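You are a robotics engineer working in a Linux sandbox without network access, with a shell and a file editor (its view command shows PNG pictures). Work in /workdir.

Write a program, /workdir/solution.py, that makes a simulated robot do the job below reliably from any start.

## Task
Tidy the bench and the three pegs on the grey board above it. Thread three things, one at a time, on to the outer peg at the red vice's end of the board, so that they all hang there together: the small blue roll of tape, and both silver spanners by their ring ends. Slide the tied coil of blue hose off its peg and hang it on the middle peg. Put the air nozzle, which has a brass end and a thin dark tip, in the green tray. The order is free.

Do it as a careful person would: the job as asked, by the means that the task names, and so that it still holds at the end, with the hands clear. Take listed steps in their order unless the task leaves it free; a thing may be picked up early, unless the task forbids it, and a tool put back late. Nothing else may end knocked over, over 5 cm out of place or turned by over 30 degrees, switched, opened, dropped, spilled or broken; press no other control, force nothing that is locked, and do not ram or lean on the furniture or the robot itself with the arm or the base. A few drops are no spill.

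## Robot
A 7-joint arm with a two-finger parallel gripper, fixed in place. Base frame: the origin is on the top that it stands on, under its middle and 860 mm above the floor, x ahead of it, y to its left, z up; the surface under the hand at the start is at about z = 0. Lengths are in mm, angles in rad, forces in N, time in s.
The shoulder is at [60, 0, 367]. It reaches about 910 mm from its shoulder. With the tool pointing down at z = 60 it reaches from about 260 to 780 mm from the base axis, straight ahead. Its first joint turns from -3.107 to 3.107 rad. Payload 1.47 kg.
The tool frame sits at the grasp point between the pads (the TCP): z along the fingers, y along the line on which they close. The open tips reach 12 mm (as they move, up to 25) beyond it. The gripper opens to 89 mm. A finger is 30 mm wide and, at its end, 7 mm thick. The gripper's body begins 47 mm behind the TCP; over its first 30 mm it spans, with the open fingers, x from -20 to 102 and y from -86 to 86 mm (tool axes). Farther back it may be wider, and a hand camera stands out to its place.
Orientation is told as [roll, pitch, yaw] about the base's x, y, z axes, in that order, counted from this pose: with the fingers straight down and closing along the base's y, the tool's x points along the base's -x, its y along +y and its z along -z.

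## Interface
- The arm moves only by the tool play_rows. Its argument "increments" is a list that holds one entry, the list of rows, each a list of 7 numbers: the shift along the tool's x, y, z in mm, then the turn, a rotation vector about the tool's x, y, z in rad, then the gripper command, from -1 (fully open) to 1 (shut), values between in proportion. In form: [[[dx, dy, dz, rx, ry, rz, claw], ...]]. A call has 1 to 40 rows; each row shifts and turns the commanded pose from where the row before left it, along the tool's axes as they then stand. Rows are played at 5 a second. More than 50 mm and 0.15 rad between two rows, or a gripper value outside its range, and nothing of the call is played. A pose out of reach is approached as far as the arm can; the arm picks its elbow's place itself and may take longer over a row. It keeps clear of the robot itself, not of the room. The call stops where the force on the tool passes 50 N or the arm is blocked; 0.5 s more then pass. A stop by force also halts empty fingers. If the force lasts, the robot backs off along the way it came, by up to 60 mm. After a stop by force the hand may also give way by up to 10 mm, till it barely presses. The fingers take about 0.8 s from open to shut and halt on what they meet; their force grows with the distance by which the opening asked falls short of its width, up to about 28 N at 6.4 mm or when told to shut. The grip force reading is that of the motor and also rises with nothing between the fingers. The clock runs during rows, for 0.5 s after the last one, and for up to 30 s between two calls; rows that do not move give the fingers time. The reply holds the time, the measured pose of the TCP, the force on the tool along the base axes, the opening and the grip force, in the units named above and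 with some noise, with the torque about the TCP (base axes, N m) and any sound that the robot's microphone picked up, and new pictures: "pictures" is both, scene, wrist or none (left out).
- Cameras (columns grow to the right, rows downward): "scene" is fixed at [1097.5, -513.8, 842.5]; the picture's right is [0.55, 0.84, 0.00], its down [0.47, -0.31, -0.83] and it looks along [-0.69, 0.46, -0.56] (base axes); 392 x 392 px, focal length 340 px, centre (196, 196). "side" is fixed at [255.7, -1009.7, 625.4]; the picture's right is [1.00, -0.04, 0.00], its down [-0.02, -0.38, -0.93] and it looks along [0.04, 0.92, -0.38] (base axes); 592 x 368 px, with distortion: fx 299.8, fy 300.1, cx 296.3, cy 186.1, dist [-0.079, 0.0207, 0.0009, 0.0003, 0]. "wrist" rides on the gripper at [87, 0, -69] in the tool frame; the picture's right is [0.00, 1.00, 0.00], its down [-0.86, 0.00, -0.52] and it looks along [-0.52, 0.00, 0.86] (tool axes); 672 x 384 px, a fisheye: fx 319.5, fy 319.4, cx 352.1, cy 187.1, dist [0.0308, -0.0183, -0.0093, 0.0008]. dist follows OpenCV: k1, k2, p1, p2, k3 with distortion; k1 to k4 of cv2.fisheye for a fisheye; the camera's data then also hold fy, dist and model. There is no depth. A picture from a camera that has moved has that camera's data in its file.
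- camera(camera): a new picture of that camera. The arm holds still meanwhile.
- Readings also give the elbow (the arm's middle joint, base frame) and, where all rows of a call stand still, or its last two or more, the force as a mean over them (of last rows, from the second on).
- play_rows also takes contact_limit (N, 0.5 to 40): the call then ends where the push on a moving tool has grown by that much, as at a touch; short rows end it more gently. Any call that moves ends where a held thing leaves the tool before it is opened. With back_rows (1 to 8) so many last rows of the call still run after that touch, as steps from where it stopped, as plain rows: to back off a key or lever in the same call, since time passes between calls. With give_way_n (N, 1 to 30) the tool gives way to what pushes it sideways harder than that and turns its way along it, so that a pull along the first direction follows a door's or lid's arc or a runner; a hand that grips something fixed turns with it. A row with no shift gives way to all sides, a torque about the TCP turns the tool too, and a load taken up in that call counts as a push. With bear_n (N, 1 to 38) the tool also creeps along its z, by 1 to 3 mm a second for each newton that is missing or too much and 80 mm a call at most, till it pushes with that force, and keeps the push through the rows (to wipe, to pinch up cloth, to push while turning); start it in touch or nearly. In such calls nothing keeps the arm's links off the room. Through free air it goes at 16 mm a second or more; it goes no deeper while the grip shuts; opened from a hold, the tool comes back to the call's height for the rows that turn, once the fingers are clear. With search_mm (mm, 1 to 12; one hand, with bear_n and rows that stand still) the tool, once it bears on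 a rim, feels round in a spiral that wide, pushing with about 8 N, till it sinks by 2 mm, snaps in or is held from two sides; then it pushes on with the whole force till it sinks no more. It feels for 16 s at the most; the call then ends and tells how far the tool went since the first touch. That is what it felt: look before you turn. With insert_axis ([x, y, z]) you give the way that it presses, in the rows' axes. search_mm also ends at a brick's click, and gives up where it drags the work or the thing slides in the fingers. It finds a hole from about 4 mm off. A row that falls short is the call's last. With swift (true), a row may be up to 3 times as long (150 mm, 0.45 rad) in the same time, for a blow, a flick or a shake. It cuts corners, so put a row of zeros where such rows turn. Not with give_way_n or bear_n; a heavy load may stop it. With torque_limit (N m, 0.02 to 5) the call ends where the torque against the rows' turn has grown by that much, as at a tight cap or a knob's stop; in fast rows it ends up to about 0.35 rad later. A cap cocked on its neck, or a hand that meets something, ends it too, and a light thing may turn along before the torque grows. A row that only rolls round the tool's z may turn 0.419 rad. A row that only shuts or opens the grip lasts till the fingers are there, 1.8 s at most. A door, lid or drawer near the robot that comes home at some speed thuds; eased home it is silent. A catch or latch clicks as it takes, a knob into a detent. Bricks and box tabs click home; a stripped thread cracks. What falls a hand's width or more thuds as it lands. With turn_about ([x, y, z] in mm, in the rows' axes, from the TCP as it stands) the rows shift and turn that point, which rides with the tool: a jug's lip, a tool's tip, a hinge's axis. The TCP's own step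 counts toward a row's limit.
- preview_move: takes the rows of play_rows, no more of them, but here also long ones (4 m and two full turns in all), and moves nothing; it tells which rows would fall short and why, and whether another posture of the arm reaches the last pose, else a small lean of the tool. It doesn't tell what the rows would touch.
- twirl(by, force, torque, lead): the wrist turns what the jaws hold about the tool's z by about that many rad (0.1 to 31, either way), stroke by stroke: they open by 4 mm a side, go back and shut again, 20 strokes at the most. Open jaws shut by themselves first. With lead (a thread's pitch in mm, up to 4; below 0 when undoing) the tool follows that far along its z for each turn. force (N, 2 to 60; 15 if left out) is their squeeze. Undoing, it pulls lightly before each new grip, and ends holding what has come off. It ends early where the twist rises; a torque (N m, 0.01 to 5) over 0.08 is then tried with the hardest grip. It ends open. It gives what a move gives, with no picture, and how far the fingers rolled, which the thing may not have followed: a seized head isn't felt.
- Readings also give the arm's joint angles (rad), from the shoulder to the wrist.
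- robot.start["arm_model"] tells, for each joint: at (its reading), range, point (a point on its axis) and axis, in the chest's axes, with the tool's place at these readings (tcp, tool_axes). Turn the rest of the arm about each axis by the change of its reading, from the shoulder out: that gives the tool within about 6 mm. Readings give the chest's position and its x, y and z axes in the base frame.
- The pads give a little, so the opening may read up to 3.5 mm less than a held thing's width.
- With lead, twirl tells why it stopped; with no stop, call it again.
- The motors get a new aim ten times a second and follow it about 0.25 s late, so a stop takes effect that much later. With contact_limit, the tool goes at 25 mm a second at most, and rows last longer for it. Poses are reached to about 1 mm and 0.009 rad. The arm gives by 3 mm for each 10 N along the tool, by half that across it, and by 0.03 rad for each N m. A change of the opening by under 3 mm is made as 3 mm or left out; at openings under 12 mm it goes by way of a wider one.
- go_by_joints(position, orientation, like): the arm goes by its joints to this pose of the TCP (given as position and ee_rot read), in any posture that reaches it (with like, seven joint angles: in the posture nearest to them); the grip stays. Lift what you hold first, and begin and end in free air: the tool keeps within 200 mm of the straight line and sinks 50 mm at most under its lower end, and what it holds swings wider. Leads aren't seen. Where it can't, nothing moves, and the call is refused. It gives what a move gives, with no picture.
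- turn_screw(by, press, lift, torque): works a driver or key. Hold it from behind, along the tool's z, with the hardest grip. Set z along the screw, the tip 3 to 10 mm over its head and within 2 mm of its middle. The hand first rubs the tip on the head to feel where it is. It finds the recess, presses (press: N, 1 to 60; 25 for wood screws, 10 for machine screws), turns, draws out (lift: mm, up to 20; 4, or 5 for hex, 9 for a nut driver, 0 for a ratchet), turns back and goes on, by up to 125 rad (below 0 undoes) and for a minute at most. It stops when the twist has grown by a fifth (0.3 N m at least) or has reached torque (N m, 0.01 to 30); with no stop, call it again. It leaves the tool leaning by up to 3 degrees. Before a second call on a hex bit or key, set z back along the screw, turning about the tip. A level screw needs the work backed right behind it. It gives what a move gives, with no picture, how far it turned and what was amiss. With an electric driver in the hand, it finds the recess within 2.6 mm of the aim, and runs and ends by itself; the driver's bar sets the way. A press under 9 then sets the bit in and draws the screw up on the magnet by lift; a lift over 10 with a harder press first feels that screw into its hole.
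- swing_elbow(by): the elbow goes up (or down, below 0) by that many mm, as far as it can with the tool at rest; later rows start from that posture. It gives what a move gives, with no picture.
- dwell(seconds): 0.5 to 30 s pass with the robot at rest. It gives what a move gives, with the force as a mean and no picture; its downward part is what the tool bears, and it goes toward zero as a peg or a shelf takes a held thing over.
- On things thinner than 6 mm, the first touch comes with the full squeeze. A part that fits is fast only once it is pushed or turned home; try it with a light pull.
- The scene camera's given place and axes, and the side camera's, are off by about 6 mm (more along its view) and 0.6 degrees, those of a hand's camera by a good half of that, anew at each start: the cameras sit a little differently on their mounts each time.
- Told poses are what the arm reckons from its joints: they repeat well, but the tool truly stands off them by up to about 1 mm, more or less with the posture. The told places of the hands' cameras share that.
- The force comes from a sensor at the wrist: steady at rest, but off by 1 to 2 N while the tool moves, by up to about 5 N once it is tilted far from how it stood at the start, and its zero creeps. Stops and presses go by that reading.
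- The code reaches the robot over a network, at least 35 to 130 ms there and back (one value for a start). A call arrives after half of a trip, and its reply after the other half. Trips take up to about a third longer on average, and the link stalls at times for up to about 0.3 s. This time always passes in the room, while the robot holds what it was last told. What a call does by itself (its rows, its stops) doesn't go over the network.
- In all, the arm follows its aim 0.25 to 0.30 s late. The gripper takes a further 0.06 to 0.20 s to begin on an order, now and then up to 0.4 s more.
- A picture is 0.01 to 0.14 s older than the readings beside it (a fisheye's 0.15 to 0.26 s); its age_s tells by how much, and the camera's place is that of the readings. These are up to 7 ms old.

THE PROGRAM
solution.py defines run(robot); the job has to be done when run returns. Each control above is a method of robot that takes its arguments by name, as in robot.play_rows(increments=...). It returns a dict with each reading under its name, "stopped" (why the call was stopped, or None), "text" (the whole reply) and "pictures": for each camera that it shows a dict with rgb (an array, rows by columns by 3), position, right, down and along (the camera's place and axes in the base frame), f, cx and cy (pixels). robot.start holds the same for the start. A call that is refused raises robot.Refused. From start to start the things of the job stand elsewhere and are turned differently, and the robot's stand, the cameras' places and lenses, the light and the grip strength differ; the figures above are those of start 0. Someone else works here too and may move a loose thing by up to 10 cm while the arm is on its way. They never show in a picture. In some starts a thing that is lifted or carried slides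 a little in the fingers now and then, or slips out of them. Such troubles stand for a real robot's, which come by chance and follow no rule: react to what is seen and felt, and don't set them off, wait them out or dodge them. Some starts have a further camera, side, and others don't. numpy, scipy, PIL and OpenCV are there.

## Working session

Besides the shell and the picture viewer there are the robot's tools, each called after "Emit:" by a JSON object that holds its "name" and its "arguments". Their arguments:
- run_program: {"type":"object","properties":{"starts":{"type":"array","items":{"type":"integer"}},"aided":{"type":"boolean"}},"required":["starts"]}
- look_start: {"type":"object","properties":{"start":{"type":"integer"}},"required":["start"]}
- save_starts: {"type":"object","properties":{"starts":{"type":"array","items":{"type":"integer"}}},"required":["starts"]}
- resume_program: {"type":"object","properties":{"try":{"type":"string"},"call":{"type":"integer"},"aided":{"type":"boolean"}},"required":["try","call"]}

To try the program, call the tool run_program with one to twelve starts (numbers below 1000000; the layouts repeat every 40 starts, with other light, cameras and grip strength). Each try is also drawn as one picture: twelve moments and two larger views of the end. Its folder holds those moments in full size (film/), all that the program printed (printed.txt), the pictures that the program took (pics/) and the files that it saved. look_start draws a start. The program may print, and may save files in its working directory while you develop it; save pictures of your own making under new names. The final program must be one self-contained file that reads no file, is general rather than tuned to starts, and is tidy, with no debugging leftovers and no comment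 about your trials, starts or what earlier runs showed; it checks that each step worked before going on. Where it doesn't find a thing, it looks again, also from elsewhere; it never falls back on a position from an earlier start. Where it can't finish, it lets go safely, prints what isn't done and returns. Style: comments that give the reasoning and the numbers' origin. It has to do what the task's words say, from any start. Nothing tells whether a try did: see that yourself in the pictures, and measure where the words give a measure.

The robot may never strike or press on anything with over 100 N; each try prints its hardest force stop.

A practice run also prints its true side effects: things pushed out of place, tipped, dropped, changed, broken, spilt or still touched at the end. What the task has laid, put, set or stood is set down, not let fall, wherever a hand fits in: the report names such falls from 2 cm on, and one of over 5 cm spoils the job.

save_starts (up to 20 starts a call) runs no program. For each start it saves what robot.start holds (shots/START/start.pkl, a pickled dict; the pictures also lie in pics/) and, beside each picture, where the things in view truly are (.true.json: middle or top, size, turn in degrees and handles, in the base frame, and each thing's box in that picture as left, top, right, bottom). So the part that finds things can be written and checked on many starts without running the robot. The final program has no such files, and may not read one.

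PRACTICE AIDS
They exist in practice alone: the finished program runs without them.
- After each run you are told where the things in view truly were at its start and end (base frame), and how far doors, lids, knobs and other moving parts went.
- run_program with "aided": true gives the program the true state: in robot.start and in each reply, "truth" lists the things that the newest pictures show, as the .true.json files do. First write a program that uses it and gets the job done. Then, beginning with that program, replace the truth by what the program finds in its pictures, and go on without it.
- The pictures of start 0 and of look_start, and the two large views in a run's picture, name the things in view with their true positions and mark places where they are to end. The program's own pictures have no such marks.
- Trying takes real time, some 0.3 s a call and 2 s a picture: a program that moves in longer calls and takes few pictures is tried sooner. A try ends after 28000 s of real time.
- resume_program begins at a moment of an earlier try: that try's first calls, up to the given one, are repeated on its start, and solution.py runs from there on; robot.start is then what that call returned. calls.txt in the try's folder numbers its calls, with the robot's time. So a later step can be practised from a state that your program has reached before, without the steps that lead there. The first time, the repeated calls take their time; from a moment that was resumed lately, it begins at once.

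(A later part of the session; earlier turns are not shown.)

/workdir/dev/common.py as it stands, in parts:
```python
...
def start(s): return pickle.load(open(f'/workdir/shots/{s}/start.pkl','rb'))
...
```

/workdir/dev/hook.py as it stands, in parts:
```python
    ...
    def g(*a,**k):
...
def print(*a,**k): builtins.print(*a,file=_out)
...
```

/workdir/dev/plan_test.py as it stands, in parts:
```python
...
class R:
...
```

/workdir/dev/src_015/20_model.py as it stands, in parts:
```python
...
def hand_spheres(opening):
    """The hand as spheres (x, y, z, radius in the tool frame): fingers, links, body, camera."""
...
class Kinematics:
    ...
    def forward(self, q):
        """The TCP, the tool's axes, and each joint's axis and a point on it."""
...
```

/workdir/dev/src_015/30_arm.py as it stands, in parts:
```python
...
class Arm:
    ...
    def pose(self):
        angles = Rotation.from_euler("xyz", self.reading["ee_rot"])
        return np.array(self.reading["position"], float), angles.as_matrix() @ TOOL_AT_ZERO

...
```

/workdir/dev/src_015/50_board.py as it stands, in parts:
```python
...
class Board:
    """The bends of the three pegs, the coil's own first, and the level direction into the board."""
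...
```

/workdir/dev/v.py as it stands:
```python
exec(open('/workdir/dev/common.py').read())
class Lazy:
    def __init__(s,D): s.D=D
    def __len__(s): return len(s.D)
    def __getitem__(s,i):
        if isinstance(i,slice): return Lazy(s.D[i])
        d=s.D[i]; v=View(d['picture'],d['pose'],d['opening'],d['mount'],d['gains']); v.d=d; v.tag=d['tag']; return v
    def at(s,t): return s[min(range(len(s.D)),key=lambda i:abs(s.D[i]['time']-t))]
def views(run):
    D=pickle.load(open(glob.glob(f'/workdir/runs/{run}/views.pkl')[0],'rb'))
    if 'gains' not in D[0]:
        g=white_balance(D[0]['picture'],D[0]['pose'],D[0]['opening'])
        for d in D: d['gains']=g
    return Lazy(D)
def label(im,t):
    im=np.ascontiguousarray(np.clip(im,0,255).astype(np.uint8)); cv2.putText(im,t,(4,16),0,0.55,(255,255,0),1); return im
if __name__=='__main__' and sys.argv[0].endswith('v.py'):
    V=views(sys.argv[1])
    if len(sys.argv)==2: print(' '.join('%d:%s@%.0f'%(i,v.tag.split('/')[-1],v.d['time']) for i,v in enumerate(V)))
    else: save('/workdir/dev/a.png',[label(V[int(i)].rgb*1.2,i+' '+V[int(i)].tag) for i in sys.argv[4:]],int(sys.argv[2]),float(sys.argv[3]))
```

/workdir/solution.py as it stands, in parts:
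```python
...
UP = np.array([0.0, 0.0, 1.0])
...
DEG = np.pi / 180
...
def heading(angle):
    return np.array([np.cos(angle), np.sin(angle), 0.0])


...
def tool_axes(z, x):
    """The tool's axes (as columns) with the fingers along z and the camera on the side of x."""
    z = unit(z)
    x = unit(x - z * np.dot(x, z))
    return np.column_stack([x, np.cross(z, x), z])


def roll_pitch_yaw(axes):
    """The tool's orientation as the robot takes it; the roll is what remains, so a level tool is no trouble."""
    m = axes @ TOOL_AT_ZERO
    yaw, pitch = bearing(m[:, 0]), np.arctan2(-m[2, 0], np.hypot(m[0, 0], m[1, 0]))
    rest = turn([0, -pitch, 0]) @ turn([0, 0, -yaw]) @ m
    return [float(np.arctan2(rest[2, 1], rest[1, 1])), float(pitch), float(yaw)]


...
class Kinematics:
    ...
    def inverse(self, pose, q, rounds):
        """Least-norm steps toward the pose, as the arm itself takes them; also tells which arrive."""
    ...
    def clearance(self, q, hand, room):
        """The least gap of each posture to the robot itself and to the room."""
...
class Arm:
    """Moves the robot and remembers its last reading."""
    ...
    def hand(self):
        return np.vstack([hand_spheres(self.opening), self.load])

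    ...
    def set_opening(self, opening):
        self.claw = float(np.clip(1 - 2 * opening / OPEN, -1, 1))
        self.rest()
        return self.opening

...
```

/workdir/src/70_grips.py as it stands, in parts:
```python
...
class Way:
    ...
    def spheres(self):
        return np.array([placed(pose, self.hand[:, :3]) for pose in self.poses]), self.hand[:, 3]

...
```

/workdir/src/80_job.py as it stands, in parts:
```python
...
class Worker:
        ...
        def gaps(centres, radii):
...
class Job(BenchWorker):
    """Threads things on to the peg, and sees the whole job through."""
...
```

```bash
cd /workdir; grep -h SWING runs/01[45]_*/log.txt | cut -c1-230 | head -60; sed -n 1,14p runs/014_start74/log.txt | cut -c1-250; grep -n -i "refus" runs/015_start66/calls.txt | head -5 | cut -c1-400; sed -n 1,12p runs/015_start66/calls.txt | cut -c1-250
```

```text
 353.1   SWING from [-0.06, 0.76, -0.98, 1.91, -0.23, -1.2, 0.59] to [1.27, 1.17, -1.3, 2.52, 0.26, -1.34, 1.04] got [1.16, 0.92, -1.12, 2.5, 0.26, -1.39, 0.74] [611.7  70.6 385.4]
 407.1     SWING from [0.26, 0.61, -2.08, 2.44, -2.51, -1.36, 0.14] to [1.33, 0.28, -2.38, 2.08, 0.02, -0.18, -1.16] got [1.34, 0.28, -2.45, 2.07, -0.33, -0.17, -0.84] [ 394.8 -496.3  672.3]
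  11.0   SWING from [-2.02, -0.7, 0.79, 1.42, 0.59, 2.17, 2.14] to [-1.64, -1.59, 0.37, 2.96, 1.74, 1.62, -1.38] got [-1.48, -1.13, 0.49, 2.42, 1.18, 1.55, -0.02] [419.4 -76.8 511.6]
  86.9    SWING from [1.14, -0.58, -2.03, 2.44, -1.62, -1.03, 0.39] to [1.54, 0.02, -2.38, 2.84, -0.85, -1.37, -0.19] got [1.25, 0.02, -2.1, 2.84, -0.86, -1.38, -0.19] [ 459.  -154.8  433. ]
 407.3     SWING from [1.53, 0.95, -2.28, 2.57, -2.33, -1.43, 1.18] to [2.13, -0.69, -2.42, 1.75, -1.61, -1.02, 0.75] got [1.93, -0.4, -2.29, 1.91, -1.79, -1.06, 0.85] [575.6  20.8 494.8]
 231.6   SWING from [0.57, 0.16, 0.34, 1.82, -0.21, 1.15, 1.39] to [0.02, 0.15, 0.01, 1.79, -0.0, 1.19, 0.0] got [0.29, 0.16, 0.18, 1.8, -0.1, 1.17, 0.7] [535.1 218.4 346.1]
 558.7   SWING from [-1.54, -0.6, 1.95, 1.74, 1.42, 0.33, -1.07] to [-1.1, -0.97, 2.02, 2.42, 0.36, -1.27, 0.73] got [-1.16, -0.94, 1.99, 2.31, 0.53, -0.99, 0.46] [470.9 453.5 413.8]
 581.0     SWING from [0.6, 0.05, 0.47, 2.48, -2.88, 1.11, 2.97] to [1.05, 0.0, -1.09, 1.82, -2.99, -0.26, 2.66] got [0.38, 0.03, 0.26, 2.22, -2.92, 0.57, 2.82] [565.3 348.6 400.1]
 664.6   SWING from [1.0, 0.46, -0.72, 1.65, 1.03, 0.13, -1.18] to [2.04, 0.96, -1.11, 2.42, 0.36, -1.27, 0.72] got [1.83, 0.84, -1.0, 2.29, 0.48, -1.05, 0.36] [483.4 452.  389.1]
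  20.8    SWING from [-1.38, 0.62, -0.06, 1.42, -1.66, -1.35, 1.13] to [-1.17, 0.68, 0.03, 1.74, -0.97, -1.09, 0.56] got [-0.94, 0.72, -0.49, 1.55, -1.12, -1.42, 0.94] [ 464.2 -495.1  459.7]
 380.7     SWING from [-2.06, -0.64, 2.3, 1.67, 2.03, 1.08, -1.47] to [-0.95, 0.67, 2.42, 2.59, 2.53, -1.19, -1.12] got [-1.02, 0.52, 2.35, 2.47, 2.4, -0.9, -1.11] [251.1 242.2 300.9]
   4.8   SWING from [-0.69, -0.45, 0.17, 1.73, 0.08, 1.85, 2.63] to [-0.27, -0.98, -0.06, 2.15, -0.34, 1.22, 1.44] got [-0.5, -0.72, 0.06, 1.94, -0.12, 1.53, 2.02] [ 328.4 -150.3  612.9]
   4.8   SWING from [-0.5, -0.72, 0.06, 1.94, -0.12, 1.53, 2.02] to [-0.01, -1.45, -0.24, 2.8, -0.76, 0.65, 0.54] got [-0.5, -0.72, 0.06, 1.94, -0.12, 1.53, 2.02] [ 328.4 -150.3  612.9]
   4.8   SWING from [-0.5, -0.72, 0.06, 1.94, -0.12, 1.53, 2.02] to [0.05, -1.47, -0.26, 2.79, -0.84, 0.69, 0.6] got [-0.5, -0.72, 0.06, 1.94, -0.12, 1.53, 2.02] [ 328.4 -150.3  612.9]
   4.8   SWING from [-0.5, -0.72, 0.06, 1.94, -0.12, 1.53, 2.02] to [-0.28, -1.03, -0.05, 2.52, -0.19, 0.91, 0.8] got [-0.5, -0.72, 0.06, 1.94, -0.12, 1.53, 2.02] [ 328.4 -150.3  612.9]
   4.8   SWING from [-0.5, -0.72, 0.06, 1.94, -0.12, 1.53, 2.02] to [0.18, -1.49, -0.29, 2.78, -0.97, 0.79, 0.69] got [-0.5, -0.72, 0.06, 1.94, -0.12, 1.53, 2.02] [ 328.4 -150.3  612.9]
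  50.6    SWING from [-0.4, 0.77, 0.16, 0.98, -2.09, -1.34, 1.48] to [-0.53, 0.92, 0.33, 1.25, -1.73, -1.34, 1.0] got [-0.21, 0.59, 0.02, 1.46, -1.66, -1.02, 0.98] [688.  131.9 445. ]
  58.0   SWING from [-0.49, -0.34, -0.11, 2.0, -2.22, -0.95, 1.76] to [-0.29, -0.99, -0.01, 2.38, -2.4, -0.73, 2.34] got [-0.42, -0.66, -0.05, 2.19, -2.28, -0.85, 2.03] [416.4  16.1 576.9]
 727.5     SWING from [-0.8, -0.55, 0.23, 2.6, 0.27, 1.16, -2.12] to [-1.35, -0.52, 0.93, 2.34, 2.06, 1.46, -2.41] got [-0.85, -0.55, 0.3, 2.57, 0.44, 1.19, -2.14] [ 353.3 -102.2  312. ]
1100.5     SWING from [-0.33, -0.44, 0.52, 2.54, 0.36, 0.66, -0.26] to [0.46, 0.02, -0.27, 1.99, -0.06, 1.26, 2.68] got [0.14, 0.02, 0.05, 1.99, -0.07, 1.26, 2.69] [501.   69.9 329.3]
 594.4   SWING from [0.54, -0.09, 0.04, 2.08, 0.14, 1.02, -0.27] to [-0.04, 0.1, 1.1, 2.48, -2.91, 1.13, 2.92] got [0.61, 0.02, 0.26, 2.32, -1.68, 1.08, 1.64] [523.2 267.9 362.1]
 605.0   SWING from [1.18, -0.36, -1.14, 2.42, -0.32, 0.02, 1.24] to [2.06, 0.78, -1.1, 2.51, 0.23, -1.19, 0.62] got [1.8, 0.46, -1.05, 2.49, 0.12, -0.9, 0.72] [490.  399.2 376.9]
 417.1   SWING from [0.6, 0.77, -1.11, 2.33, 0.52, -0.98, 0.14] to [1.28, 1.23, -1.32, 2.52, 0.26, -1.33, 1.09] got [1.15, 0.92, -1.11, 2.5, 0.26, -1.4, 0.75] [611.7  72.8 383.3]
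 535.3   SWING from [0.98, 0.71, -1.46, 2.44, -0.46, -1.14, 1.4] to [1.26, 1.15, -1.28, 2.51, 0.26, -1.35, 1.01] got [0.83, 0.63, -0.72, 2.48, 0.21, -1.48, 0.36] [611.9  72.6 384. ]
 539.2   SWING from [0.91, 0.46, -0.87, 2.36, 0.33, -1.36, 0.41] to [1.28, 1.22, -1.32, 2.52, 0.26, -1.33, 1.09] got [1.14, 0.9, -1.1, 2.5, 0.25, -1.41, 0.72] [611.8  72.7 384.2]
 297.1    SWING from [0.0, -0.0, 0.09, 2.12, 0.06, 0.89, -0.34] to [1.13, -1.07, -0.16, 2.79, 2.75, -1.16, -2.35] got [1.02, -0.94, -0.13, 2.71, 2.39, -0.92, -2.07] [311.9  61.  378.2]
 315.3    SWING from [0.35, -1.13, -0.2, 2.44, -0.46, -1.02, 0.37] to [-0.26, -1.04, 0.13, 2.78, -2.82, -1.11, 2.51] got [-0.21, -1.06, 0.09, 2.74, -2.46, -1.12, 2.17] [221.9 137.2 382.6]
 324.0    SWING from [-0.21, -1.06, 0.09, 2.74, -2.46, -1.12, 2.17] to [0.37, -1.89, -0.0, 3.06, -0.01, 1.63, 0.01] got [0.28, -1.79, 0.01, 3.02, -0.3, 1.28, 0.26] [272.8  -4.2 399.3]
 324.0    SWING from [0.28, -1.79, 0.01, 3.02, -0.3, 1.28, 0.26] to [0.4, -1.89, -0.01, 3.05, -0.03, 1.63, 0.03] got [0.28, -1.79, 0.01, 3.02, -0.3, 1.28, 0.26] [272.8  -4.2 399.3]
 325.2    SWING from [0.26, -1.84, 0.04, 3.04, -0.1, 1.46, 0.08] to [0.12, -1.9, 0.08, 3.05, 0.16, 1.64, -0.21] got [0.26, -1.84, 0.04, 3.04, -0.1, 1.46, 0.08] [237.2  19.3 357.8]
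 345.7    SWING from [-0.16, -1.31, -0.17, 2.92, 0.18, 1.48, -1.45] to [2.66, -1.13, -0.05, 2.98, 2.48, -1.26, -1.53] got [2.35, -1.15, -0.06, 2.98, 2.23, -0.95, -1.52] [101.1 238.6 346.9]
 353.2    SWING from [1.44, -0.09, -0.18, 2.62, 2.03, -1.4, -0.41] to [0.83, 0.08, 1.18, 2.29, 2.74, -1.35, -0.41] got [1.6, -0.0, 0.04, 2.45, 2.39, -1.38, -0.4] [224.5 180.1 347.3]
 355.8    SWING from [1.6, -0.0, 0.04, 2.45, 2.39, -1.38, -0.4] to [1.41, 0.04, 0.57, 2.28, 2.77, -1.33, -0.46] got [1.73, 0.04, 0.24, 2.28, 2.78, -1.33, -0.48] [ 66.9 212.6 314.1]
 866.6     SWING from [2.21, -0.45, -1.02, 1.98, 2.67, -1.27, -2.6] to [2.48, -0.0, -1.69, 2.07, -0.01, 0.54, 0.0] got [2.33, 0.13, -1.57, 2.07, 0.25, 0.56, -0.18] [470.7 408.7 386.6]
1048.0     SWING from [0.83, -0.68, -0.29, 2.76, 2.2, -0.57, -2.01] to [1.84, 0.03, -1.42, 2.19, 1.29, 0.47, -1.23] got [1.58, 0.01, -1.14, 2.2, 1.26, 0.44, -1.21] [568.9 272.2 361.4]
3385.1     SWING from [2.18, -0.43, -1.01, 1.98, 2.68, -1.26, -2.63] to [2.06, 0.0, -1.28, 2.07, 0.0, 0.54, -0.0] got [1.81, -0.0, -1.03, 2.08, -0.0, 0.53, 0.0] [470.6 408.1 386.3]
 541.0   SWING from [-0.33, -0.06, 1.03, 1.93, -0.91, 1.01, -2.71] to [-0.87, -0.52, 1.81, 2.35, -2.93, 0.99, -2.77] got [-0.7, -0.42, 1.53, 2.2, -2.23, 0.95, -2.73] [507.5 397.5 525.7]
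 651.9    SWING from [2.21, 0.41, -1.27, 2.36, -2.94, 1.0, -2.87] to [1.09, -0.03, -0.46, 2.0, 0.23, 1.0, -2.45] got [1.35, -0.03, -0.71, 2.0, 0.22, 1.0, -2.44] [444.1 333.8 370.4]
 565.7     SWING from [-2.0, 0.0, 2.4, 2.07, 0.0, 0.55, -0.0] to [-2.39, -0.0, 2.0, 2.07, 0.0, 0.54, -0.0] got [-2.08, 0.02, 1.7, 2.08, -0.03, 0.55, 0.02] [ 595.  -218.9  386.9]
   4.8   SWING from [-0.75, -0.33, 0.24, 1.57, 0.08, 1.89, 2.64] to [-0.33, -0.91, -0.01, 2.06, -0.3, 1.23, 1.42] got [-0.56, -0.62, 0.12, 1.81, -0.1, 1.56, 2.02] [ 350.1 -149.8  635.3]
   4.8   SWING from [-0.56, -0.62, 0.12, 1.81, -0.1, 1.56, 2.02] to [-0.07, -1.44, -0.21, 2.81, -0.68, 0.61, 0.49] got [-0.56, -0.62, 0.12, 1.81, -0.1, 1.56, 2.02] [ 350.1 -149.8  635.3]
   4.8   SWING from [-0.56, -0.62, 0.12, 1.81, -0.1, 1.56, 2.02] to [0.01, -1.46, -0.24, 2.8, -0.79, 0.66, 0.56] got [-0.56, -0.62, 0.12, 1.81, -0.1, 1.56, 2.02] [ 350.1 -149.8  635.3]
   4.8   SWING from [-0.56, -0.62, 0.12, 1.81, -0.1, 1.56, 2.02] to [0.11, -1.48, -0.27, 2.78, -0.9, 0.73, 0.64] got [-0.56, -0.62, 0.12, 1.81, -0.1, 1.56, 2.02] [ 350.1 -149.8  635.3]
   4.8   SWING from [-0.56, -0.62, 0.12, 1.81, -0.1, 1.56, 2.02] to [0.16, -1.49, -0.28, 2.78, -0.95, 0.77, 0.68] got [-0.56, -0.62, 0.12, 1.81, -0.1, 1.56, 2.02] [ 350.1 -149.8  635.3]
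   4.8   SWING from [-0.56, -0.62, 0.12, 1.81, -0.1, 1.56, 2.02] to [0.23, -1.51, -0.29, 2.77, -1.01, 0.83, 0.72] got [-0.56, -0.62, 0.12, 1.81, -0.1, 1.56, 2.02] [ 350.1 -149.8  635.3]
   4.8   SWING from [-0.56, -0.62, 0.12, 1.81, -0.1, 1.56, 2.02] to [0.35, -1.54, -0.31, 2.76, -1.1, 0.93, 0.78] got [-0.56, -0.62, 0.12, 1.81, -0.1, 1.56, 2.02] [ 350.1 -149.8  635.3]
   4.8   SWING from [-0.56, -0.62, 0.12, 1.81, -0.1, 1.56, 2.02] to [-0.32, -0.99, -0.02, 2.46, -0.16, 0.92, 0.79] got [-0.56, -0.62, 0.12, 1.81, -0.1, 1.56, 2.02] [ 350.1 -149.8  635.3]
   6.8   SWING from [-0.56, -0.62, 0.12, 1.81, -0.1, 1.56, 2.02] to [-0.15, -1.03, -0.17, 2.13, -1.56, -0.1, 2.07] got [-0.5, -0.7, 0.07, 1.87, -0.37, 1.23, 2.01] [ 353.5 -205.9  713.9]
   6.8   SWING from [-0.5, -0.7, 0.07, 1.87, -0.37, 1.23, 2.01] to [-0.11, -1.0, -0.12, 2.09, -1.27, 0.1, 2.07] got [-0.5, -0.7, 0.07, 1.87, -0.37, 1.23, 2.01] [ 353.5 -205.9  713.9]
 573.6     SWING from [-1.34, -0.5, 1.54, 2.55, -2.92, 1.03, -2.77] to [0.41, 0.18, -1.52, 1.61, -2.99, -0.97, -2.05] got [-0.42, 0.02, -0.39, 1.82, -3.01, -0.52, -2.18] [ 444.9 -363.7  416.5]
 670.0   SWING from [0.07, 0.25, -1.25, 1.97, 1.32, 0.98, -0.71] to [1.26, 1.17, -1.29, 2.52, 0.26, -1.35, 1.03] got [1.16, 0.94, -1.13, 2.5, 0.25, -1.4, 0.77] [612.3  71.9 383. ]
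   6.6   SWING from [-2.23, -0.87, 0.79, 1.42, 0.77, 2.25, 2.03] to [-1.95, -1.44, 0.43, 2.27, 0.86, 1.65, 0.44] got [-1.65, -0.97, 0.6, 1.97, 0.55, 1.63, 1.34] [ 367.  -147.8  563.2]
  59.2   SWING from [-1.33, -0.3, -0.24, 2.62, 1.83, -1.0, -2.31] to [0.14, -1.14, -0.26, 2.5, 1.7, -1.53, -1.79] got [-0.74, -0.64, -0.25, 2.57, 1.78, -1.22, -2.1] [ -32.9 -333.3  488.6]
 290.2    SWING from [-0.62, -0.3, 0.03, 2.39, 0.08, 1.18, -2.71] to [0.17, -0.94, -0.8, 2.59, 2.42, -1.25, -2.49] got [-0.21, -0.66, -0.42, 2.53, 1.31, -0.19, -2.46] [ 359.4 -367.8  513.5]
 560.0     SWING from [0.87, 0.7, -2.02, 2.44, -2.59, -1.38, -0.5] to [2.17, -0.72, -2.38, 1.71, -1.42, -1.14, 0.68] got [1.85, -0.47, -2.22, 1.85, -1.69, -1.15, 0.45] [576.2 -13.2 550.5]
 560.0     SWING from [1.85, -0.47, -2.22, 1.85, -1.69, -1.15, 0.45] to [2.1, -0.77, -2.27, 1.71, -1.48, -1.07, 0.67] got [1.85, -0.47, -2.22, 1.85, -1.69, -1.15, 0.45] [576.2 -13.2 550.5]
 610.4    SWING from [-0.65, 0.75, 0.44, 1.64, -1.76, -1.35, 0.83] to [-1.8, -0.98, 0.15, 2.75, -2.82, -1.07, 2.56] got [-1.57, -0.63, 0.2, 2.53, -2.61, -1.12, 2.21] [ 218.1 -161.6  359.8]
 611.5    SWING from [-1.71, -0.81, 0.18, 2.65, -2.7, -1.09, 2.36] to [-2.0, -1.01, 0.2, 2.77, -2.73, -1.12, 2.37] got [-1.71, -0.81, 0.18, 2.65, -2.7, -1.09, 2.36] [ 163.6 -160.3  343.4]
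 611.5    SWING from [-1.71, -0.81, 0.18, 2.65, -2.7, -1.09, 2.36] to [-2.02, -1.02, 0.21, 2.77, -2.71, -1.13, 2.35] got [-1.71, -0.81, 0.18, 2.65, -2.7, -1.09, 2.36] [ 163.6 -160.3  343.4]
 612.9    SWING from [-1.71, -0.81, 0.18, 2.65, -2.7, -1.09, 2.36] to [-1.53, -0.95, 0.08, 2.73, -2.97, -1.02, 2.84] got [-1.66, -0.88, 0.14, 2.69, -2.82, -1.06, 2.57] [ 138.  -152.7  333.1]
   0.0  > find_board()
   4.8   SWING from [-0.69, -0.45, 0.17, 1.73, 0.08, 1.85, 2.63] to [-0.27, -0.98, -0.06, 2.15, -0.34, 1.22, 1.44] got [-0.5, -0.72, 0.06, 1.94, -0.12, 1.53, 2.02] [ 328.4 -150.3  612.9]
   4.8   SWING from [-0.5, -0.72, 0.06, 1.94, -0.12, 1.53, 2.02] to [-0.01, -1.45, -0.24, 2.8, -0.76, 0.65, 0.54] got [-0.5, -0.72, 0.06, 1.94, -0.12, 1.53, 2.02] [ 328.4 -150.3  612.9]
   4.8   SWING from [-0.5, -0.72, 0.06, 1.94, -0.12, 1.53, 2.02] to [0.05, -1.47, -0.26, 2.79, -0.84, 0.69, 0.6] got [-0.5, -0.72, 0.06, 1.94, -0.12, 1.53, 2.02] [ 328.4 -150.3  612.9]
   4.8   SWING from [-0.5, -0.72, 0.06, 1.94, -0.12, 1.53, 2.02] to [-0.28, -1.03, -0.05, 2.52, -0.19, 0.91, 0.8] got [-0.5, -0.72, 0.06, 1.94, -0.12, 1.53, 2.02] [ 328.4 -150.3  612.9]
   4.8   SWING from [-0.5, -0.72, 0.06, 1.94, -0.12, 1.53, 2.02] to [0.18, -1.49, -0.29, 2.78, -0.97, 0.79, 0.69] got [-0.5, -0.72, 0.06, 1.94, -0.12, 1.53, 2.02] [ 328.4 -150.3  612.9]
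  25.6   pegs [[530.9, 240.8, 468.6], [645.4, 127.9, 468.2]] 45.4 mount [-0.  0. -0.] [-0.0, -0.0, 0.0] [[1.0, 1.1], [0.5, 0.6]]
  25.6   > measure_peg(2 [ ])
  50.6    SWING from [-0.4, 0.77, 0.16, 0.98, -2.09, -1.34, 1.48] to [-0.53, 0.92, 0.33, 1.25, -1.73, -1.34, 1.0] got [-0.21, 0.59, 0.02, 1.46, -1.66, -1.02, 0.98] [688.  131.9 445. ]
  50.6   ! measure_peg(2 [ ]) Failed('the force on the tool passed its limit at 61 N (the readings are from after the stop); the commanded pose is now the measured one')
  50.6  ! find_board() Failed('the force on the tool passed its limit at 61 N (the readings are from after the stop); the commanded pose is now the measured one')
  50.6  > find_board()
  58.0   SWING from [-0.49, -0.34, -0.11, 2.0, -2.22, -0.95, 1.76] to [-0.29, -0.99, -0.01, 2.38, -2.4, -0.73, 2.34] got [-0.42, -0.66, -0.05, 2.19, -2.28, -0.85, 2.03] [416.4  16.1 576.9]
  83.6   pegs [[531.0, 241.2, 468.5], [646.1, 128.2, 468.0]] 45.5 mount [-0.  0.  0.] [-0.0, -0.0, 0.0] [[1.1, 1.3], [0.6, 0.7]]
1 0.9 s play_rows
2 2.5 s play_rows
3 4.4 s go_by_joints
4 5.5 s go_by_joints
5 6.6 s go_by_joints
6 8.0 s go_by_joints
7 9.2 s go_by_joints
8 10.4 s go_by_joints
9 11.6 s go_by_joints
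10 12.8 s go_by_joints
11 14.0 s go_by_joints
12 15.2 s go_by_joints
```

```bash
cd /workdir; sed -n 24,40p runs/014_start74/calls.txt; grep -n "pegs" runs/014_start74/log.txt | cut -c1-250; cat > dev/t2.py <<'E'
exec(open('/workdir/dev/plan_test.py').read().split("if __name__")[0])
r=R(); r.start=start(34); J=Job(r); m=J.arm.model
V=views('014_start74')
for v in V[:10]: print(v.tag,v.d['time'],v.pose[0],v.pose[1][:,2])
B=Board(*V[4].d['board']); B2=Board(*V[-1].d['board']); print(B.bends,B2.bends)
a=np.array([-0.4, 0.77, 0.16, 0.98, -2.09, -1.34, 1.48]);b=np.array([-0.53, 0.92, 0.33, 1.25, -1.73, -1.34, 1.0]);c=np.array([-0.21, 0.59, 0.02, 1.46, -1.66, -1.02, 0.98])
for q in list(np.linspace(a,b,5))+[c]:
    t,T=m.forward(q)[:2]; C,r=m.spheres(q[None],hand_spheres(8)); g=B2.gaps(C,True)-r; print(t[0],T[0][:,2],g.min().round(),g.argmin(),(B.gaps(C,True)-r).min().round())
E
python3 dev/t2.py
```

```text
24 28.6 s go_by_joints
25 29.8 s go_by_joints
26 30.9 s go_by_joints
27 32.1 s go_by_joints
28 32.9 s play_rows
29 34.3 s go_by_joints
30 35.4 s go_by_joints
31 37.4 s go_by_joints
32 38.2 s play_rows
33 39.3 s go_by_joints
34 40.3 s go_by_joints
35 41.5 s go_by_joints
36 42.3 s play_rows
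37 43.5 s go_by_joints
38 44.5 s go_by_joints
39 45.7 s go_by_joints
40 47.0 s go_by_joints
7:  25.6   pegs [[530.9, 240.8, 468.6], [645.4, 127.9, 468.2]] 45.4 mount [-0.  0. -0.] [-0.0, -0.0, 0.0] [[1.0, 1.1], [0.5, 0.6]]
14:  83.6   pegs [[531.0, 241.2, 468.5], [646.1, 128.2, 468.0]] 45.5 mount [-0.  0.  0.] [-0.0, -0.0, 0.0] [[1.1, 1.3], [0.6, 0.7]]
16: 106.9    pegs [[534.9, 241.3, 459.0], [648.7, 128.3, 458.6]] 45.2 mount [-5.2  1.   6. ] [-0.35, -0.74, 0.18] [[0.3, 0.2, 0.4, 0.4, 0.3, 0.2, 0.3], [0.2, 0.2, 0.4, 0.2, 0.4, 0.2, 0.4]]
find_board 0.9 [ 341.9 -124.4  576. ] [ 0.  0. -1.]
find_board 10.7 [ 339.3 -122.9  574.3] [ 0.86 -0.38 -0.34]
find_board 17.3 [289.8 201.  574.7] [ 0.71  0.62 -0.34]
find_board 20.5 [293.1 227.  517.5] [ 0.69  0.7  -0.21]
find_board 25.6 [488.4  79.  476.3] [ 0.67  0.71 -0.21]
find_board/measure_peg 32.9 [576.7 144.9 429.3] [0.9  0.43 0.  ]
find_board/measure_peg 38.2 [570.3 129.8 458.7] [ 0.82  0.39 -0.42]
find_board/measure_peg 42.3 [594.9  77.2 452.8] [ 0.66  0.67 -0.34]
find_board/measure_peg 47.7 [648.2  53.1 458.9] [ 0.38  0.82 -0.42]
find_board 51.4 [687.9 131.7 444.8] [ 0.58  0.75 -0.31]Traceback (most recent call last):
  File "/workdir/dev/t2.py", line 5, in <module>
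    B=Board(*V[4].d['board']); B2=Board(*V[-1].d['board']); print(B.bends,B2.bends)
TypeError: __main__.Board() argument after * must be an iterable, not NoneType
```

```bash
cd /workdir; cat dev/mk.sh; cat src/*.py > solution.py; cat >> solution.py <<'E'

def run(robot):
    np.set_printoptions(suppress=True, precision=2, linewidth=200)
    arm=Arm(robot); m=arm.model; print(np.array(robot.start['arm_model']['range']))
    arm.set_opening(8)
    def go(q):
        q=np.array(q); tcp,tool=(x[0] for x in m.forward(q)[:2])
        try:
            t=arm.reading['time']; arm.reading=robot.go_by_joints(position=tcp.tolist(),orientation=roll_pitch_yaw(tool),like=q.tolist())
            print(q,'->',arm.joints-q,'%.1f'%(arm.reading['time']-t),arm.reading['stopped'],'clr %.0f'%m.clearance(q[None],arm.hand(),lambda c,r:c[...,2])[0])
        except robot.Refused as e: print(q,tcp,'REFUSED',str(e)[:400],'clr %.0f'%m.clearance(q[None],arm.hand(),lambda c,r:c[...,2])[0])
    go([-0.56, -0.62, 0.12, 1.81, -0.1, 1.56, 2.02]); go([-0.33, -0.91, -0.01, 2.06, -0.3, 1.23, 1.42]); go([-0.45,-0.76,0.05,1.93,-0.2,1.4,1.7])
    go([-0.33, -0.5, -0.01, 2.06, -0.3, 1.23, 1.42])
    q=np.array([-2.0, 0.77, 0.16, 0.98, -2.09, -1.34, 1.48])
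    for x in np.linspace([-2.0, 0.3, 0.16, 1.2, -1.0, 0.3, 1.48],q,5): go(x)
    for x in np.linspace(q,[-2.13, 0.92, 0.33, 1.25, -1.73, -1.34, 1.0],3)[1:]: go(x)
    print(arm.reading['text'])
    print(robot.preview_move(increments=[[[0,0,-30,0,0,0,0.8],[0,0,-30,0.1,0,0,0.8]]]))
E
```

```text
cd /workdir; if [ "$1" = final ]; then cat src/*.py > solution.py; else cat src/*.py dev/hook.py > solution.py; fi; python3 -m py_compile solution.py && wc -l solution.py
```

Emit:
{"name": "run_program", "arguments": {"starts": [66]}}

```text
start 66: the program ran to its end; ended at 17 s after 13 calls; force stops 0; side effects: none; picture: runs/019_start66/film.png
truly, at the start (base frame, mm): insulating tape middle [211.0, -93.0, 10.0], turned -162.0 degrees; right peg top [742.0, 78.0, 463.0], turned -45.0 degrees; spanner middle [250.0, -23.0, 4.0], turned -45.0 degrees; spanner middle [429.0, -143.0, 4.0], turned 121.0 degrees; tied hose coil middle [518.0, 306.0, 405.0], turned -45.0 degrees; middle peg top [629.0, 191.0, 463.0], turned -45.0 degrees; brass air nozzle middle [355.0, -180.0, 7.0], turned -62.0 degrees; green pass tray middle [133.0, -206.0, 15.0], turned -7.0 degrees
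truly, at the end (base frame, mm): insulating tape middle [211.0, -93.0, 10.0], turned -162.0 degrees; right peg top [742.0, 78.0, 463.0], turned -45.0 degrees; spanner middle [250.0, -23.0, 4.0], turned -45.0 degrees; spanner middle [429.0, -143.0, 4.0], turned 121.0 degrees; tied hose coil middle [518.0, 306.0, 405.0], turned -45.0 degrees; middle peg top [629.0, 191.0, 463.0], turned -45.0 degrees; brass air nozzle middle [355.0, -180.0, 7.0], turned -62.0 degrees; green pass tray middle [133.0, -206.0, 15.0], turned -7.0 degrees
[[-3.05  3.05]
 [-2.02  2.06]
 [-3.05  3.05]
 [-0.05  3.16]
 [-3.05  3.05]
 [-1.66  3.11]
 [-3.05  3.05]]
[-0.56 -0.62  0.12  1.81 -0.1   1.56  2.02] -> [-0.01 -0.    0.01  0.    0.   -0.   -0.  ] 2.7 None clr 40
[-0.33 -0.91 -0.01  2.06 -0.3   1.23  1.42] [ 325.73 -160.05  680.72] REFUSED it found no way there; nothing moved clr 39
[-0.45 -0.76  0.05  1.93 -0.2   1.4   1.7 ] [ 336.35 -160.01  659.53] REFUSED it found no way there; nothing moved clr 27
[-0.33 -0.5  -0.01  2.06 -0.3   1.23  1.42] -> [-0.01  0.    0.01 -0.    0.01 -0.   -0.  ] 1.8 None clr 79
[-2.    0.3   0.16  1.2  -1.    0.3   1.48] -> [ 0.06 -0.   -0.08  0.01  0.04 -0.02 -0.01] 2.8 None clr 85
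[-2.    0.42  0.16  1.15 -1.27 -0.11  1.48] -> [ 0.03 -0.   -0.04  0.    0.   -0.01  0.01] 1.3 None clr 85
[-2.    0.54  0.16  1.09 -1.54 -0.52  1.48] -> [ 0.03 -0.   -0.05  0.01  0.03 -0.01 -0.01] 1.3 None clr 85
[-2.    0.65  0.16  1.03 -1.82 -0.93  1.48] -> [ 0.05 -0.   -0.1   0.    0.06 -0.03 -0.01] 1.3 None clr 85
[-2.    0.77  0.16  0.98 -2.09 -1.34  1.48] -> [-0.01 -0.01  0.01  0.02 -0.    0.01 -0.01] 1.3 None clr 85
[-2.06  0.84  0.24  1.11 -1.91 -1.34  1.24] -> [-0.01  0.    0.03 -0.   -0.02  0.01  0.01] 1.1 None clr 84
[-2.13  0.92  0.33  1.25 -1.73 -1.34  1.  ] -> [-0.29  0.19  0.61 -0.05 -0.52  0.28  0.18] 1.6 None clr 84
time: 16.8
position: [98.8, -605.2, 430.4]
ee_rot: [1.972, 1.571, -1.633]
force: [2.2, 0.1, 0.6]
ft_torque: [0.01, 0.11, -0.19]
width: 8.5
finger_force: 0.0
joint angles: [-2.421, 1.112, 0.941, 1.203, -2.25, -1.063, 1.178]
elbow: [-120.0, -213.9, 468.9]
chest position: [0.2, -0.0, 367.0]
chest axes: [[1.0, 0.0, 0.0], [0.0, 1.0, 0.0], [0.0, 0.0, 1.0]]
{'stopped': None, 'text': 'every row is in reach', 'every row is in reach': '', 'pictures': {}}
```

```bash
cd /workdir; cat src/*.py > solution.py; cat >> solution.py <<'E'

def run(robot):
    import pickle
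    np.set_printoptions(suppress=True, precision=2, linewidth=200)
    arm=Arm(robot); m=arm.model; D=[]
    arm.set_opening(8)
    def go(q,tag):
        q=np.array(q,float); tcp,tool=(x[0] for x in m.forward(q)[:2]); was=arm.joints
        try:
            t=arm.reading['time']; arm.reading=robot.go_by_joints(position=tcp.tolist(),orientation=roll_pitch_yaw(tool),like=q.tolist())
            D.append((tag,q,was,arm.joints,arm.reading['time']-t,arm.reading['stopped'])); return np.abs(arm.joints-q).max()
        except robot.Refused as e: D.append((tag,q,was,None,0,str(e))); return 9
    def line(q,tag='move'):
        for x in np.linspace(arm.joints,q,int(np.abs(q-arm.joints).max()/0.5)+2)[1:]: go(x,tag)
    try:
        line(np.array([-0.33, -0.5, -0.01, 2.06, -0.3, 1.23, 1.42])); line(np.array([-2.0, 0.3, 0.16, 1.2, -1.0, 0.3, 1.48]))
        for k,q6 in enumerate((-1.15,-1.35,-1.55)):
            s=''
            for j,q7 in enumerate(np.arange(-2.8,2.81,0.2)[::(-1)**(k+1)]):
                q=np.array([-2.13,0.7,0.33,1.25,-1.73,q6,q7])
                if j==0: line(q)
                e=go(q,'A'); s+=' %.1f:%s'%(q7,'.' if e<0.12 else 'R' if e>8 else '%.1f'%e)
            print(q6,s)
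        line(np.array([-2.0, 0.3, 0.16, 1.2, -1.0, 0.3, 1.48])); line(np.array([-2.0,-0.3,0,1.9,0,1.5,2.0]))
        room=lambda c,r: np.minimum(480-np.linalg.norm(c[...,:2],axis=-1),c[...,2]-250)-r
        for q1 in (-2.2,-1.8,-1.4,-1.0,-0.6,-0.2,0.2):
            for q3 in (0,):
                s=''
                for q2 in np.arange(-0.3,-1.6,-0.1):
                    q=np.array([q1,q2,q3,1.7-0.9*q2,0,1.5,2.0]); c=m.clearance(q[None],arm.hand(),room)[0]
                    if c<0: break
                    if q2>-0.35: line(q)
                    e=go(q,'B'); s+=' %.1f(%.0f):%s'%(q2,c,'.' if e<0.12 else 'R' if e>8 else '%.1f'%e)
                    if e>0.25: break
                print(q1,s); line(np.array([q1,-0.3,q3,1.97,0,1.5,2.0]))
    finally: pickle.dump(D,open('probe.pkl','wb'))
E
```

```text
(no output)
```

Emit:
{"name": "run_program", "arguments": {"starts": [66]}}

```text
start 66: the program ran to its end; ended at 189 s after 163 calls; force stops 0; side effects: none; picture: runs/020_start66/film.png
truly, at the start (base frame, mm): insulating tape middle [211.0, -93.0, 10.0], turned -162.0 degrees; right peg top [742.0, 78.0, 463.0], turned -45.0 degrees; spanner middle [250.0, -23.0, 4.0], turned -45.0 degrees; spanner middle [429.0, -143.0, 4.0], turned 121.0 degrees; tied hose coil middle [518.0, 306.0, 405.0], turned -45.0 degrees; middle peg top [629.0, 191.0, 463.0], turned -45.0 degrees; brass air nozzle middle [355.0, -180.0, 7.0], turned -62.0 degrees; green pass tray middle [133.0, -206.0, 15.0], turned -7.0 degrees
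truly, at the end (base frame, mm): insulating tape middle [211.0, -93.0, 10.0], turned -162.0 degrees; right peg top [742.0, 78.0, 463.0], turned -45.0 degrees; spanner middle [250.0, -23.0, 4.0], turned -45.0 degrees; spanner middle [429.0, -143.0, 4.0], turned 121.0 degrees; tied hose coil middle [518.0, 306.0, 405.0], turned -45.0 degrees; middle peg top [629.0, 191.0, 463.0], turned -45.0 degrees; brass air nozzle middle [355.0, -180.0, 7.0], turned -62.0 degrees; green pass tray middle [133.0, -206.0, 15.0], turned -7.0 degrees; gauge plunger middle [488.0, 7.0, 125.0], slid to -0.0 (shut 0.0, open 40.0); hand valve lever middle [283.0, 264.0, 94.0], turned to -20.0 degrees (shut -20.0, open 20.0); throttle knob middle [350.0, 195.0, 41.0], turned to 90.0 degrees (shut -90.0, open 90.0)
truly, parts that move: gauge plunger slides from 0 (shut) to 40 (open) mm: -0 at the start, -0 to -0 on the way, -0 at the end; hand valve lever turns from -20 (shut) to 20 (open) degrees: -20 at the start, -20 to -20 on the way, -20 at the end; throttle knob turns from -90 (shut) to 90 (open) degrees: 90 at the start, 90 to 90 on the way, 90 at the end
-1.15  2.8:. 2.6:. 2.4:. 2.2:. 2.0:. 1.8:. 1.6:. 1.4:. 1.2:. 1.0:. 0.8:. 0.6:. 0.4:. 0.2:. 0.0:. -0.2:. -0.4:. -0.6:. -0.8:. -1.0:. -1.2:. -1.4:. -1.6:. -1.8:. -2.0:. -2.2:. -2.4:. -2.6:. -2.8:.
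-1.35  -2.8:. -2.6:. -2.4:. -2.2:. -2.0:. -1.8:. -1.6:. -1.4:. -1.2:. -1.0:. -0.8:. -0.6:. -0.4:. -0.2:. 0.0:. 0.2:. 0.4:. 0.6:. 0.8:. 1.0:. 1.2:. 1.4:. 1.6:. 1.8:. 2.0:. 2.2:. 2.4:. 2.6:. 2.8:.
-1.55  2.8:. 2.6:. 2.4:. 2.2:. 2.0:. 1.8:. 1.6:. 1.4:. 1.2:. 1.0:0.2 0.8:. 0.6:. 0.4:. 0.2:. 0.0:0.1 -0.2:. -0.4:. -0.6:. -0.8:. -1.0:. -1.2:. -1.4:. -1.6:. -1.8:. -2.0:. -2.2:. -2.4:. -2.6:. -2.8:.
-2.2  -0.3(75):. -0.4(78):. -0.5(78):. -0.6(82):. -0.7(89):. -0.8(89):. -0.9(89):. -1.0(89):. -1.1(89):. -1.2(78):. -1.3(57):. -1.4(34):. -1.5(10):.
-1.8  -0.3(52):. -0.4(60):. -0.5(47):. -0.6(40):. -0.7(39):. -0.8(39):. -0.9(42):. -1.0(48):. -1.1(53):. -1.2(59):. -1.3(57):. -1.4(34):. -1.5(10):.
-1.4  -0.3(28):. -0.4(56):. -0.5(42):. -0.6(17):.
-1.0  -0.3(7):. -0.4(35):. -0.5(60):. -0.6(42):. -0.7(17):.
-0.6 
-0.2 
0.2
```

```bash
cd /workdir; cat src/*.py > solution.py; cat >> solution.py <<'E'

def run(robot):
    import pickle
    np.set_printoptions(suppress=True, precision=2, linewidth=200)
    arm=Arm(robot); m=arm.model; D=[]; rng=np.random.default_rng(1)
    arm.set_opening(8)
    room=lambda c,r: np.minimum(np.maximum(480-np.linalg.norm(c[...,:2],axis=-1),np.minimum(300-c@heading(45*DEG),700-np.linalg.norm(c[...,:2],axis=-1))),c[...,2]-300)-r
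    def go(q,tag):
        q=np.array(q,float); tcp,tool=(x[0] for x in m.forward(q)[:2]); was=arm.joints
        try:
            t=arm.reading['time']; arm.reading=robot.go_by_joints(position=tcp.tolist(),orientation=roll_pitch_yaw(tool),like=q.tolist())
            D.append((tag,q,was,arm.joints,arm.reading['time']-t,arm.reading['stopped'],arm.pose)); return np.abs(arm.joints-q).max()
        except robot.Refused as e: D.append((tag,q,was,None,0,str(e),None)); return 9
    def line(q,tag='move'):
        for x in np.linspace(arm.joints,q,int(np.abs(q-arm.joints).max()/0.35)+2)[1:]:
            if go(x,tag)>0.4: return
    try:
        line(np.array([-0.33, -0.5, -0.01, 2.06, -0.3, 1.23, 1.42])); line(np.array([-2.0, 0.3, 0.16, 1.2, -1.0, 0.3, 1.48]))
        c0=np.array([-2.13,0.85,0.3,1.2,-1.8,-1.3,1.1]); line(c0)
        while len(D)<260:
            q=np.clip(c0+rng.normal(0,1,7)*[0.05,0.12,0.2,0.15,0.25,0.12,0.25],m.low,m.high); tag='any'
            if rng.random()<0.5:
                t,T=(x[0] for x in m.forward(q)[:2]); q,ok=m.inverse((t,tool_axes(T[:,2]*[1,1,0],UP)),q[None],20); q=q[0]; tag='level'
                if not ok[0]: continue
            if m.clearance(np.linspace(arm.joints,q,8),arm.hand(),room).min()>15: line(q,tag)
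        line(np.array([-2.0, 0.3, 0.16, 1.2, -1.0, 0.3, 1.48]));line(np.array([-1.0, -0.3, 0.16, 1.7, 0, 1.3, 1.48]))
        n=0
        while len(D)<520 and n<40000:
            n+=1
            q=np.clip(arm.joints+rng.uniform(-0.3,0.3,7)+0.05*(np.array([-0.3,-0.9,0,2.3,0,1.0,1.5])-arm.joints),m.low,m.high)
            c=m.clearance(np.linspace(arm.joints,q,4)[1:],arm.hand(),room)
            if c.min()>8 and (c[-1]<55 or rng.random()<0.1): go(q,'self')
    finally: pickle.dump(D,open('probe.pkl','wb'))
E
```

```text
(no output)
```

Emit:
{"name": "run_program", "arguments": {"starts": [66]}}

```text
start 66: the program ran to its end; ended at 684 s after 521 calls; force stops 0; side effects: none; picture: runs/021_start66/film.png
truly, at the start (base frame, mm): insulating tape middle [211.0, -93.0, 10.0], turned -162.0 degrees; right peg top [742.0, 78.0, 463.0], turned -45.0 degrees; spanner middle [250.0, -23.0, 4.0], turned -45.0 degrees; spanner middle [429.0, -143.0, 4.0], turned 121.0 degrees; tied hose coil middle [518.0, 306.0, 405.0], turned -45.0 degrees; middle peg top [629.0, 191.0, 463.0], turned -45.0 degrees; brass air nozzle middle [355.0, -180.0, 7.0], turned -62.0 degrees; green pass tray middle [133.0, -206.0, 15.0], turned -7.0 degrees
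truly, at the end (base frame, mm): insulating tape middle [211.0, -93.0, 10.0], turned -162.0 degrees; right peg top [742.0, 78.0, 463.0], turned -45.0 degrees; spanner middle [250.0, -23.0, 4.0], turned -45.0 degrees; spanner middle [429.0, -143.0, 4.0], turned 121.0 degrees; tied hose coil middle [518.0, 306.0, 405.0], turned -45.0 degrees; middle peg top [629.0, 191.0, 463.0], turned -45.0 degrees; brass air nozzle middle [355.0, -180.0, 7.0], turned -62.0 degrees; green pass tray middle [133.0, -206.0, 15.0], turned -7.0 degrees; gauge plunger middle [488.0, 7.0, 125.0], slid to -0.0 (shut 0.0, open 40.0); steel setting disc middle [313.0, 40.0, 5.0], turned -45.0 degrees; hand valve lever middle [283.0, 264.0, 94.0], turned to -20.0 degrees (shut -20.0, open 20.0); throttle knob middle [350.0, 195.0, 41.0], turned to 90.0 degrees (shut -90.0, open 90.0); flat screwdriver middle [240.0, 170.0, 15.0], turned -42.0 degrees; hex key middle [113.0, 113.0, 3.0], turned -37.0 degrees; test cylinder rod middle [392.0, 259.0, 40.0], slid to 0.0 (shut 0.0, open 60.0)
truly, parts that move: gauge plunger slides from 0 (shut) to 40 (open) mm: -0 at the start, -0 to -0 on the way, -0 at the end; hand valve lever turns from -20 (shut) to 20 (open) degrees: -20 at the start, -20 to -20 on the way, -20 at the end; throttle knob turns from -90 (shut) to 90 (open) degrees: 90 at the start, 90 to 90 on the way, 90 at the end; test cylinder rod slides from 0 (shut) to 60 (open) mm: 0 at the start, 0 to 0 on the way, 0 at the end; blue release sleeve slides from 0 (shut) to 5 (open) mm: -0 at the start, -0 to -0 on the way, -0 at the end; red air valve lever turns from 90 (shut) to 0 (open) degrees: 0 at the start, 0 to 0 on the way, 0 at the end
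```

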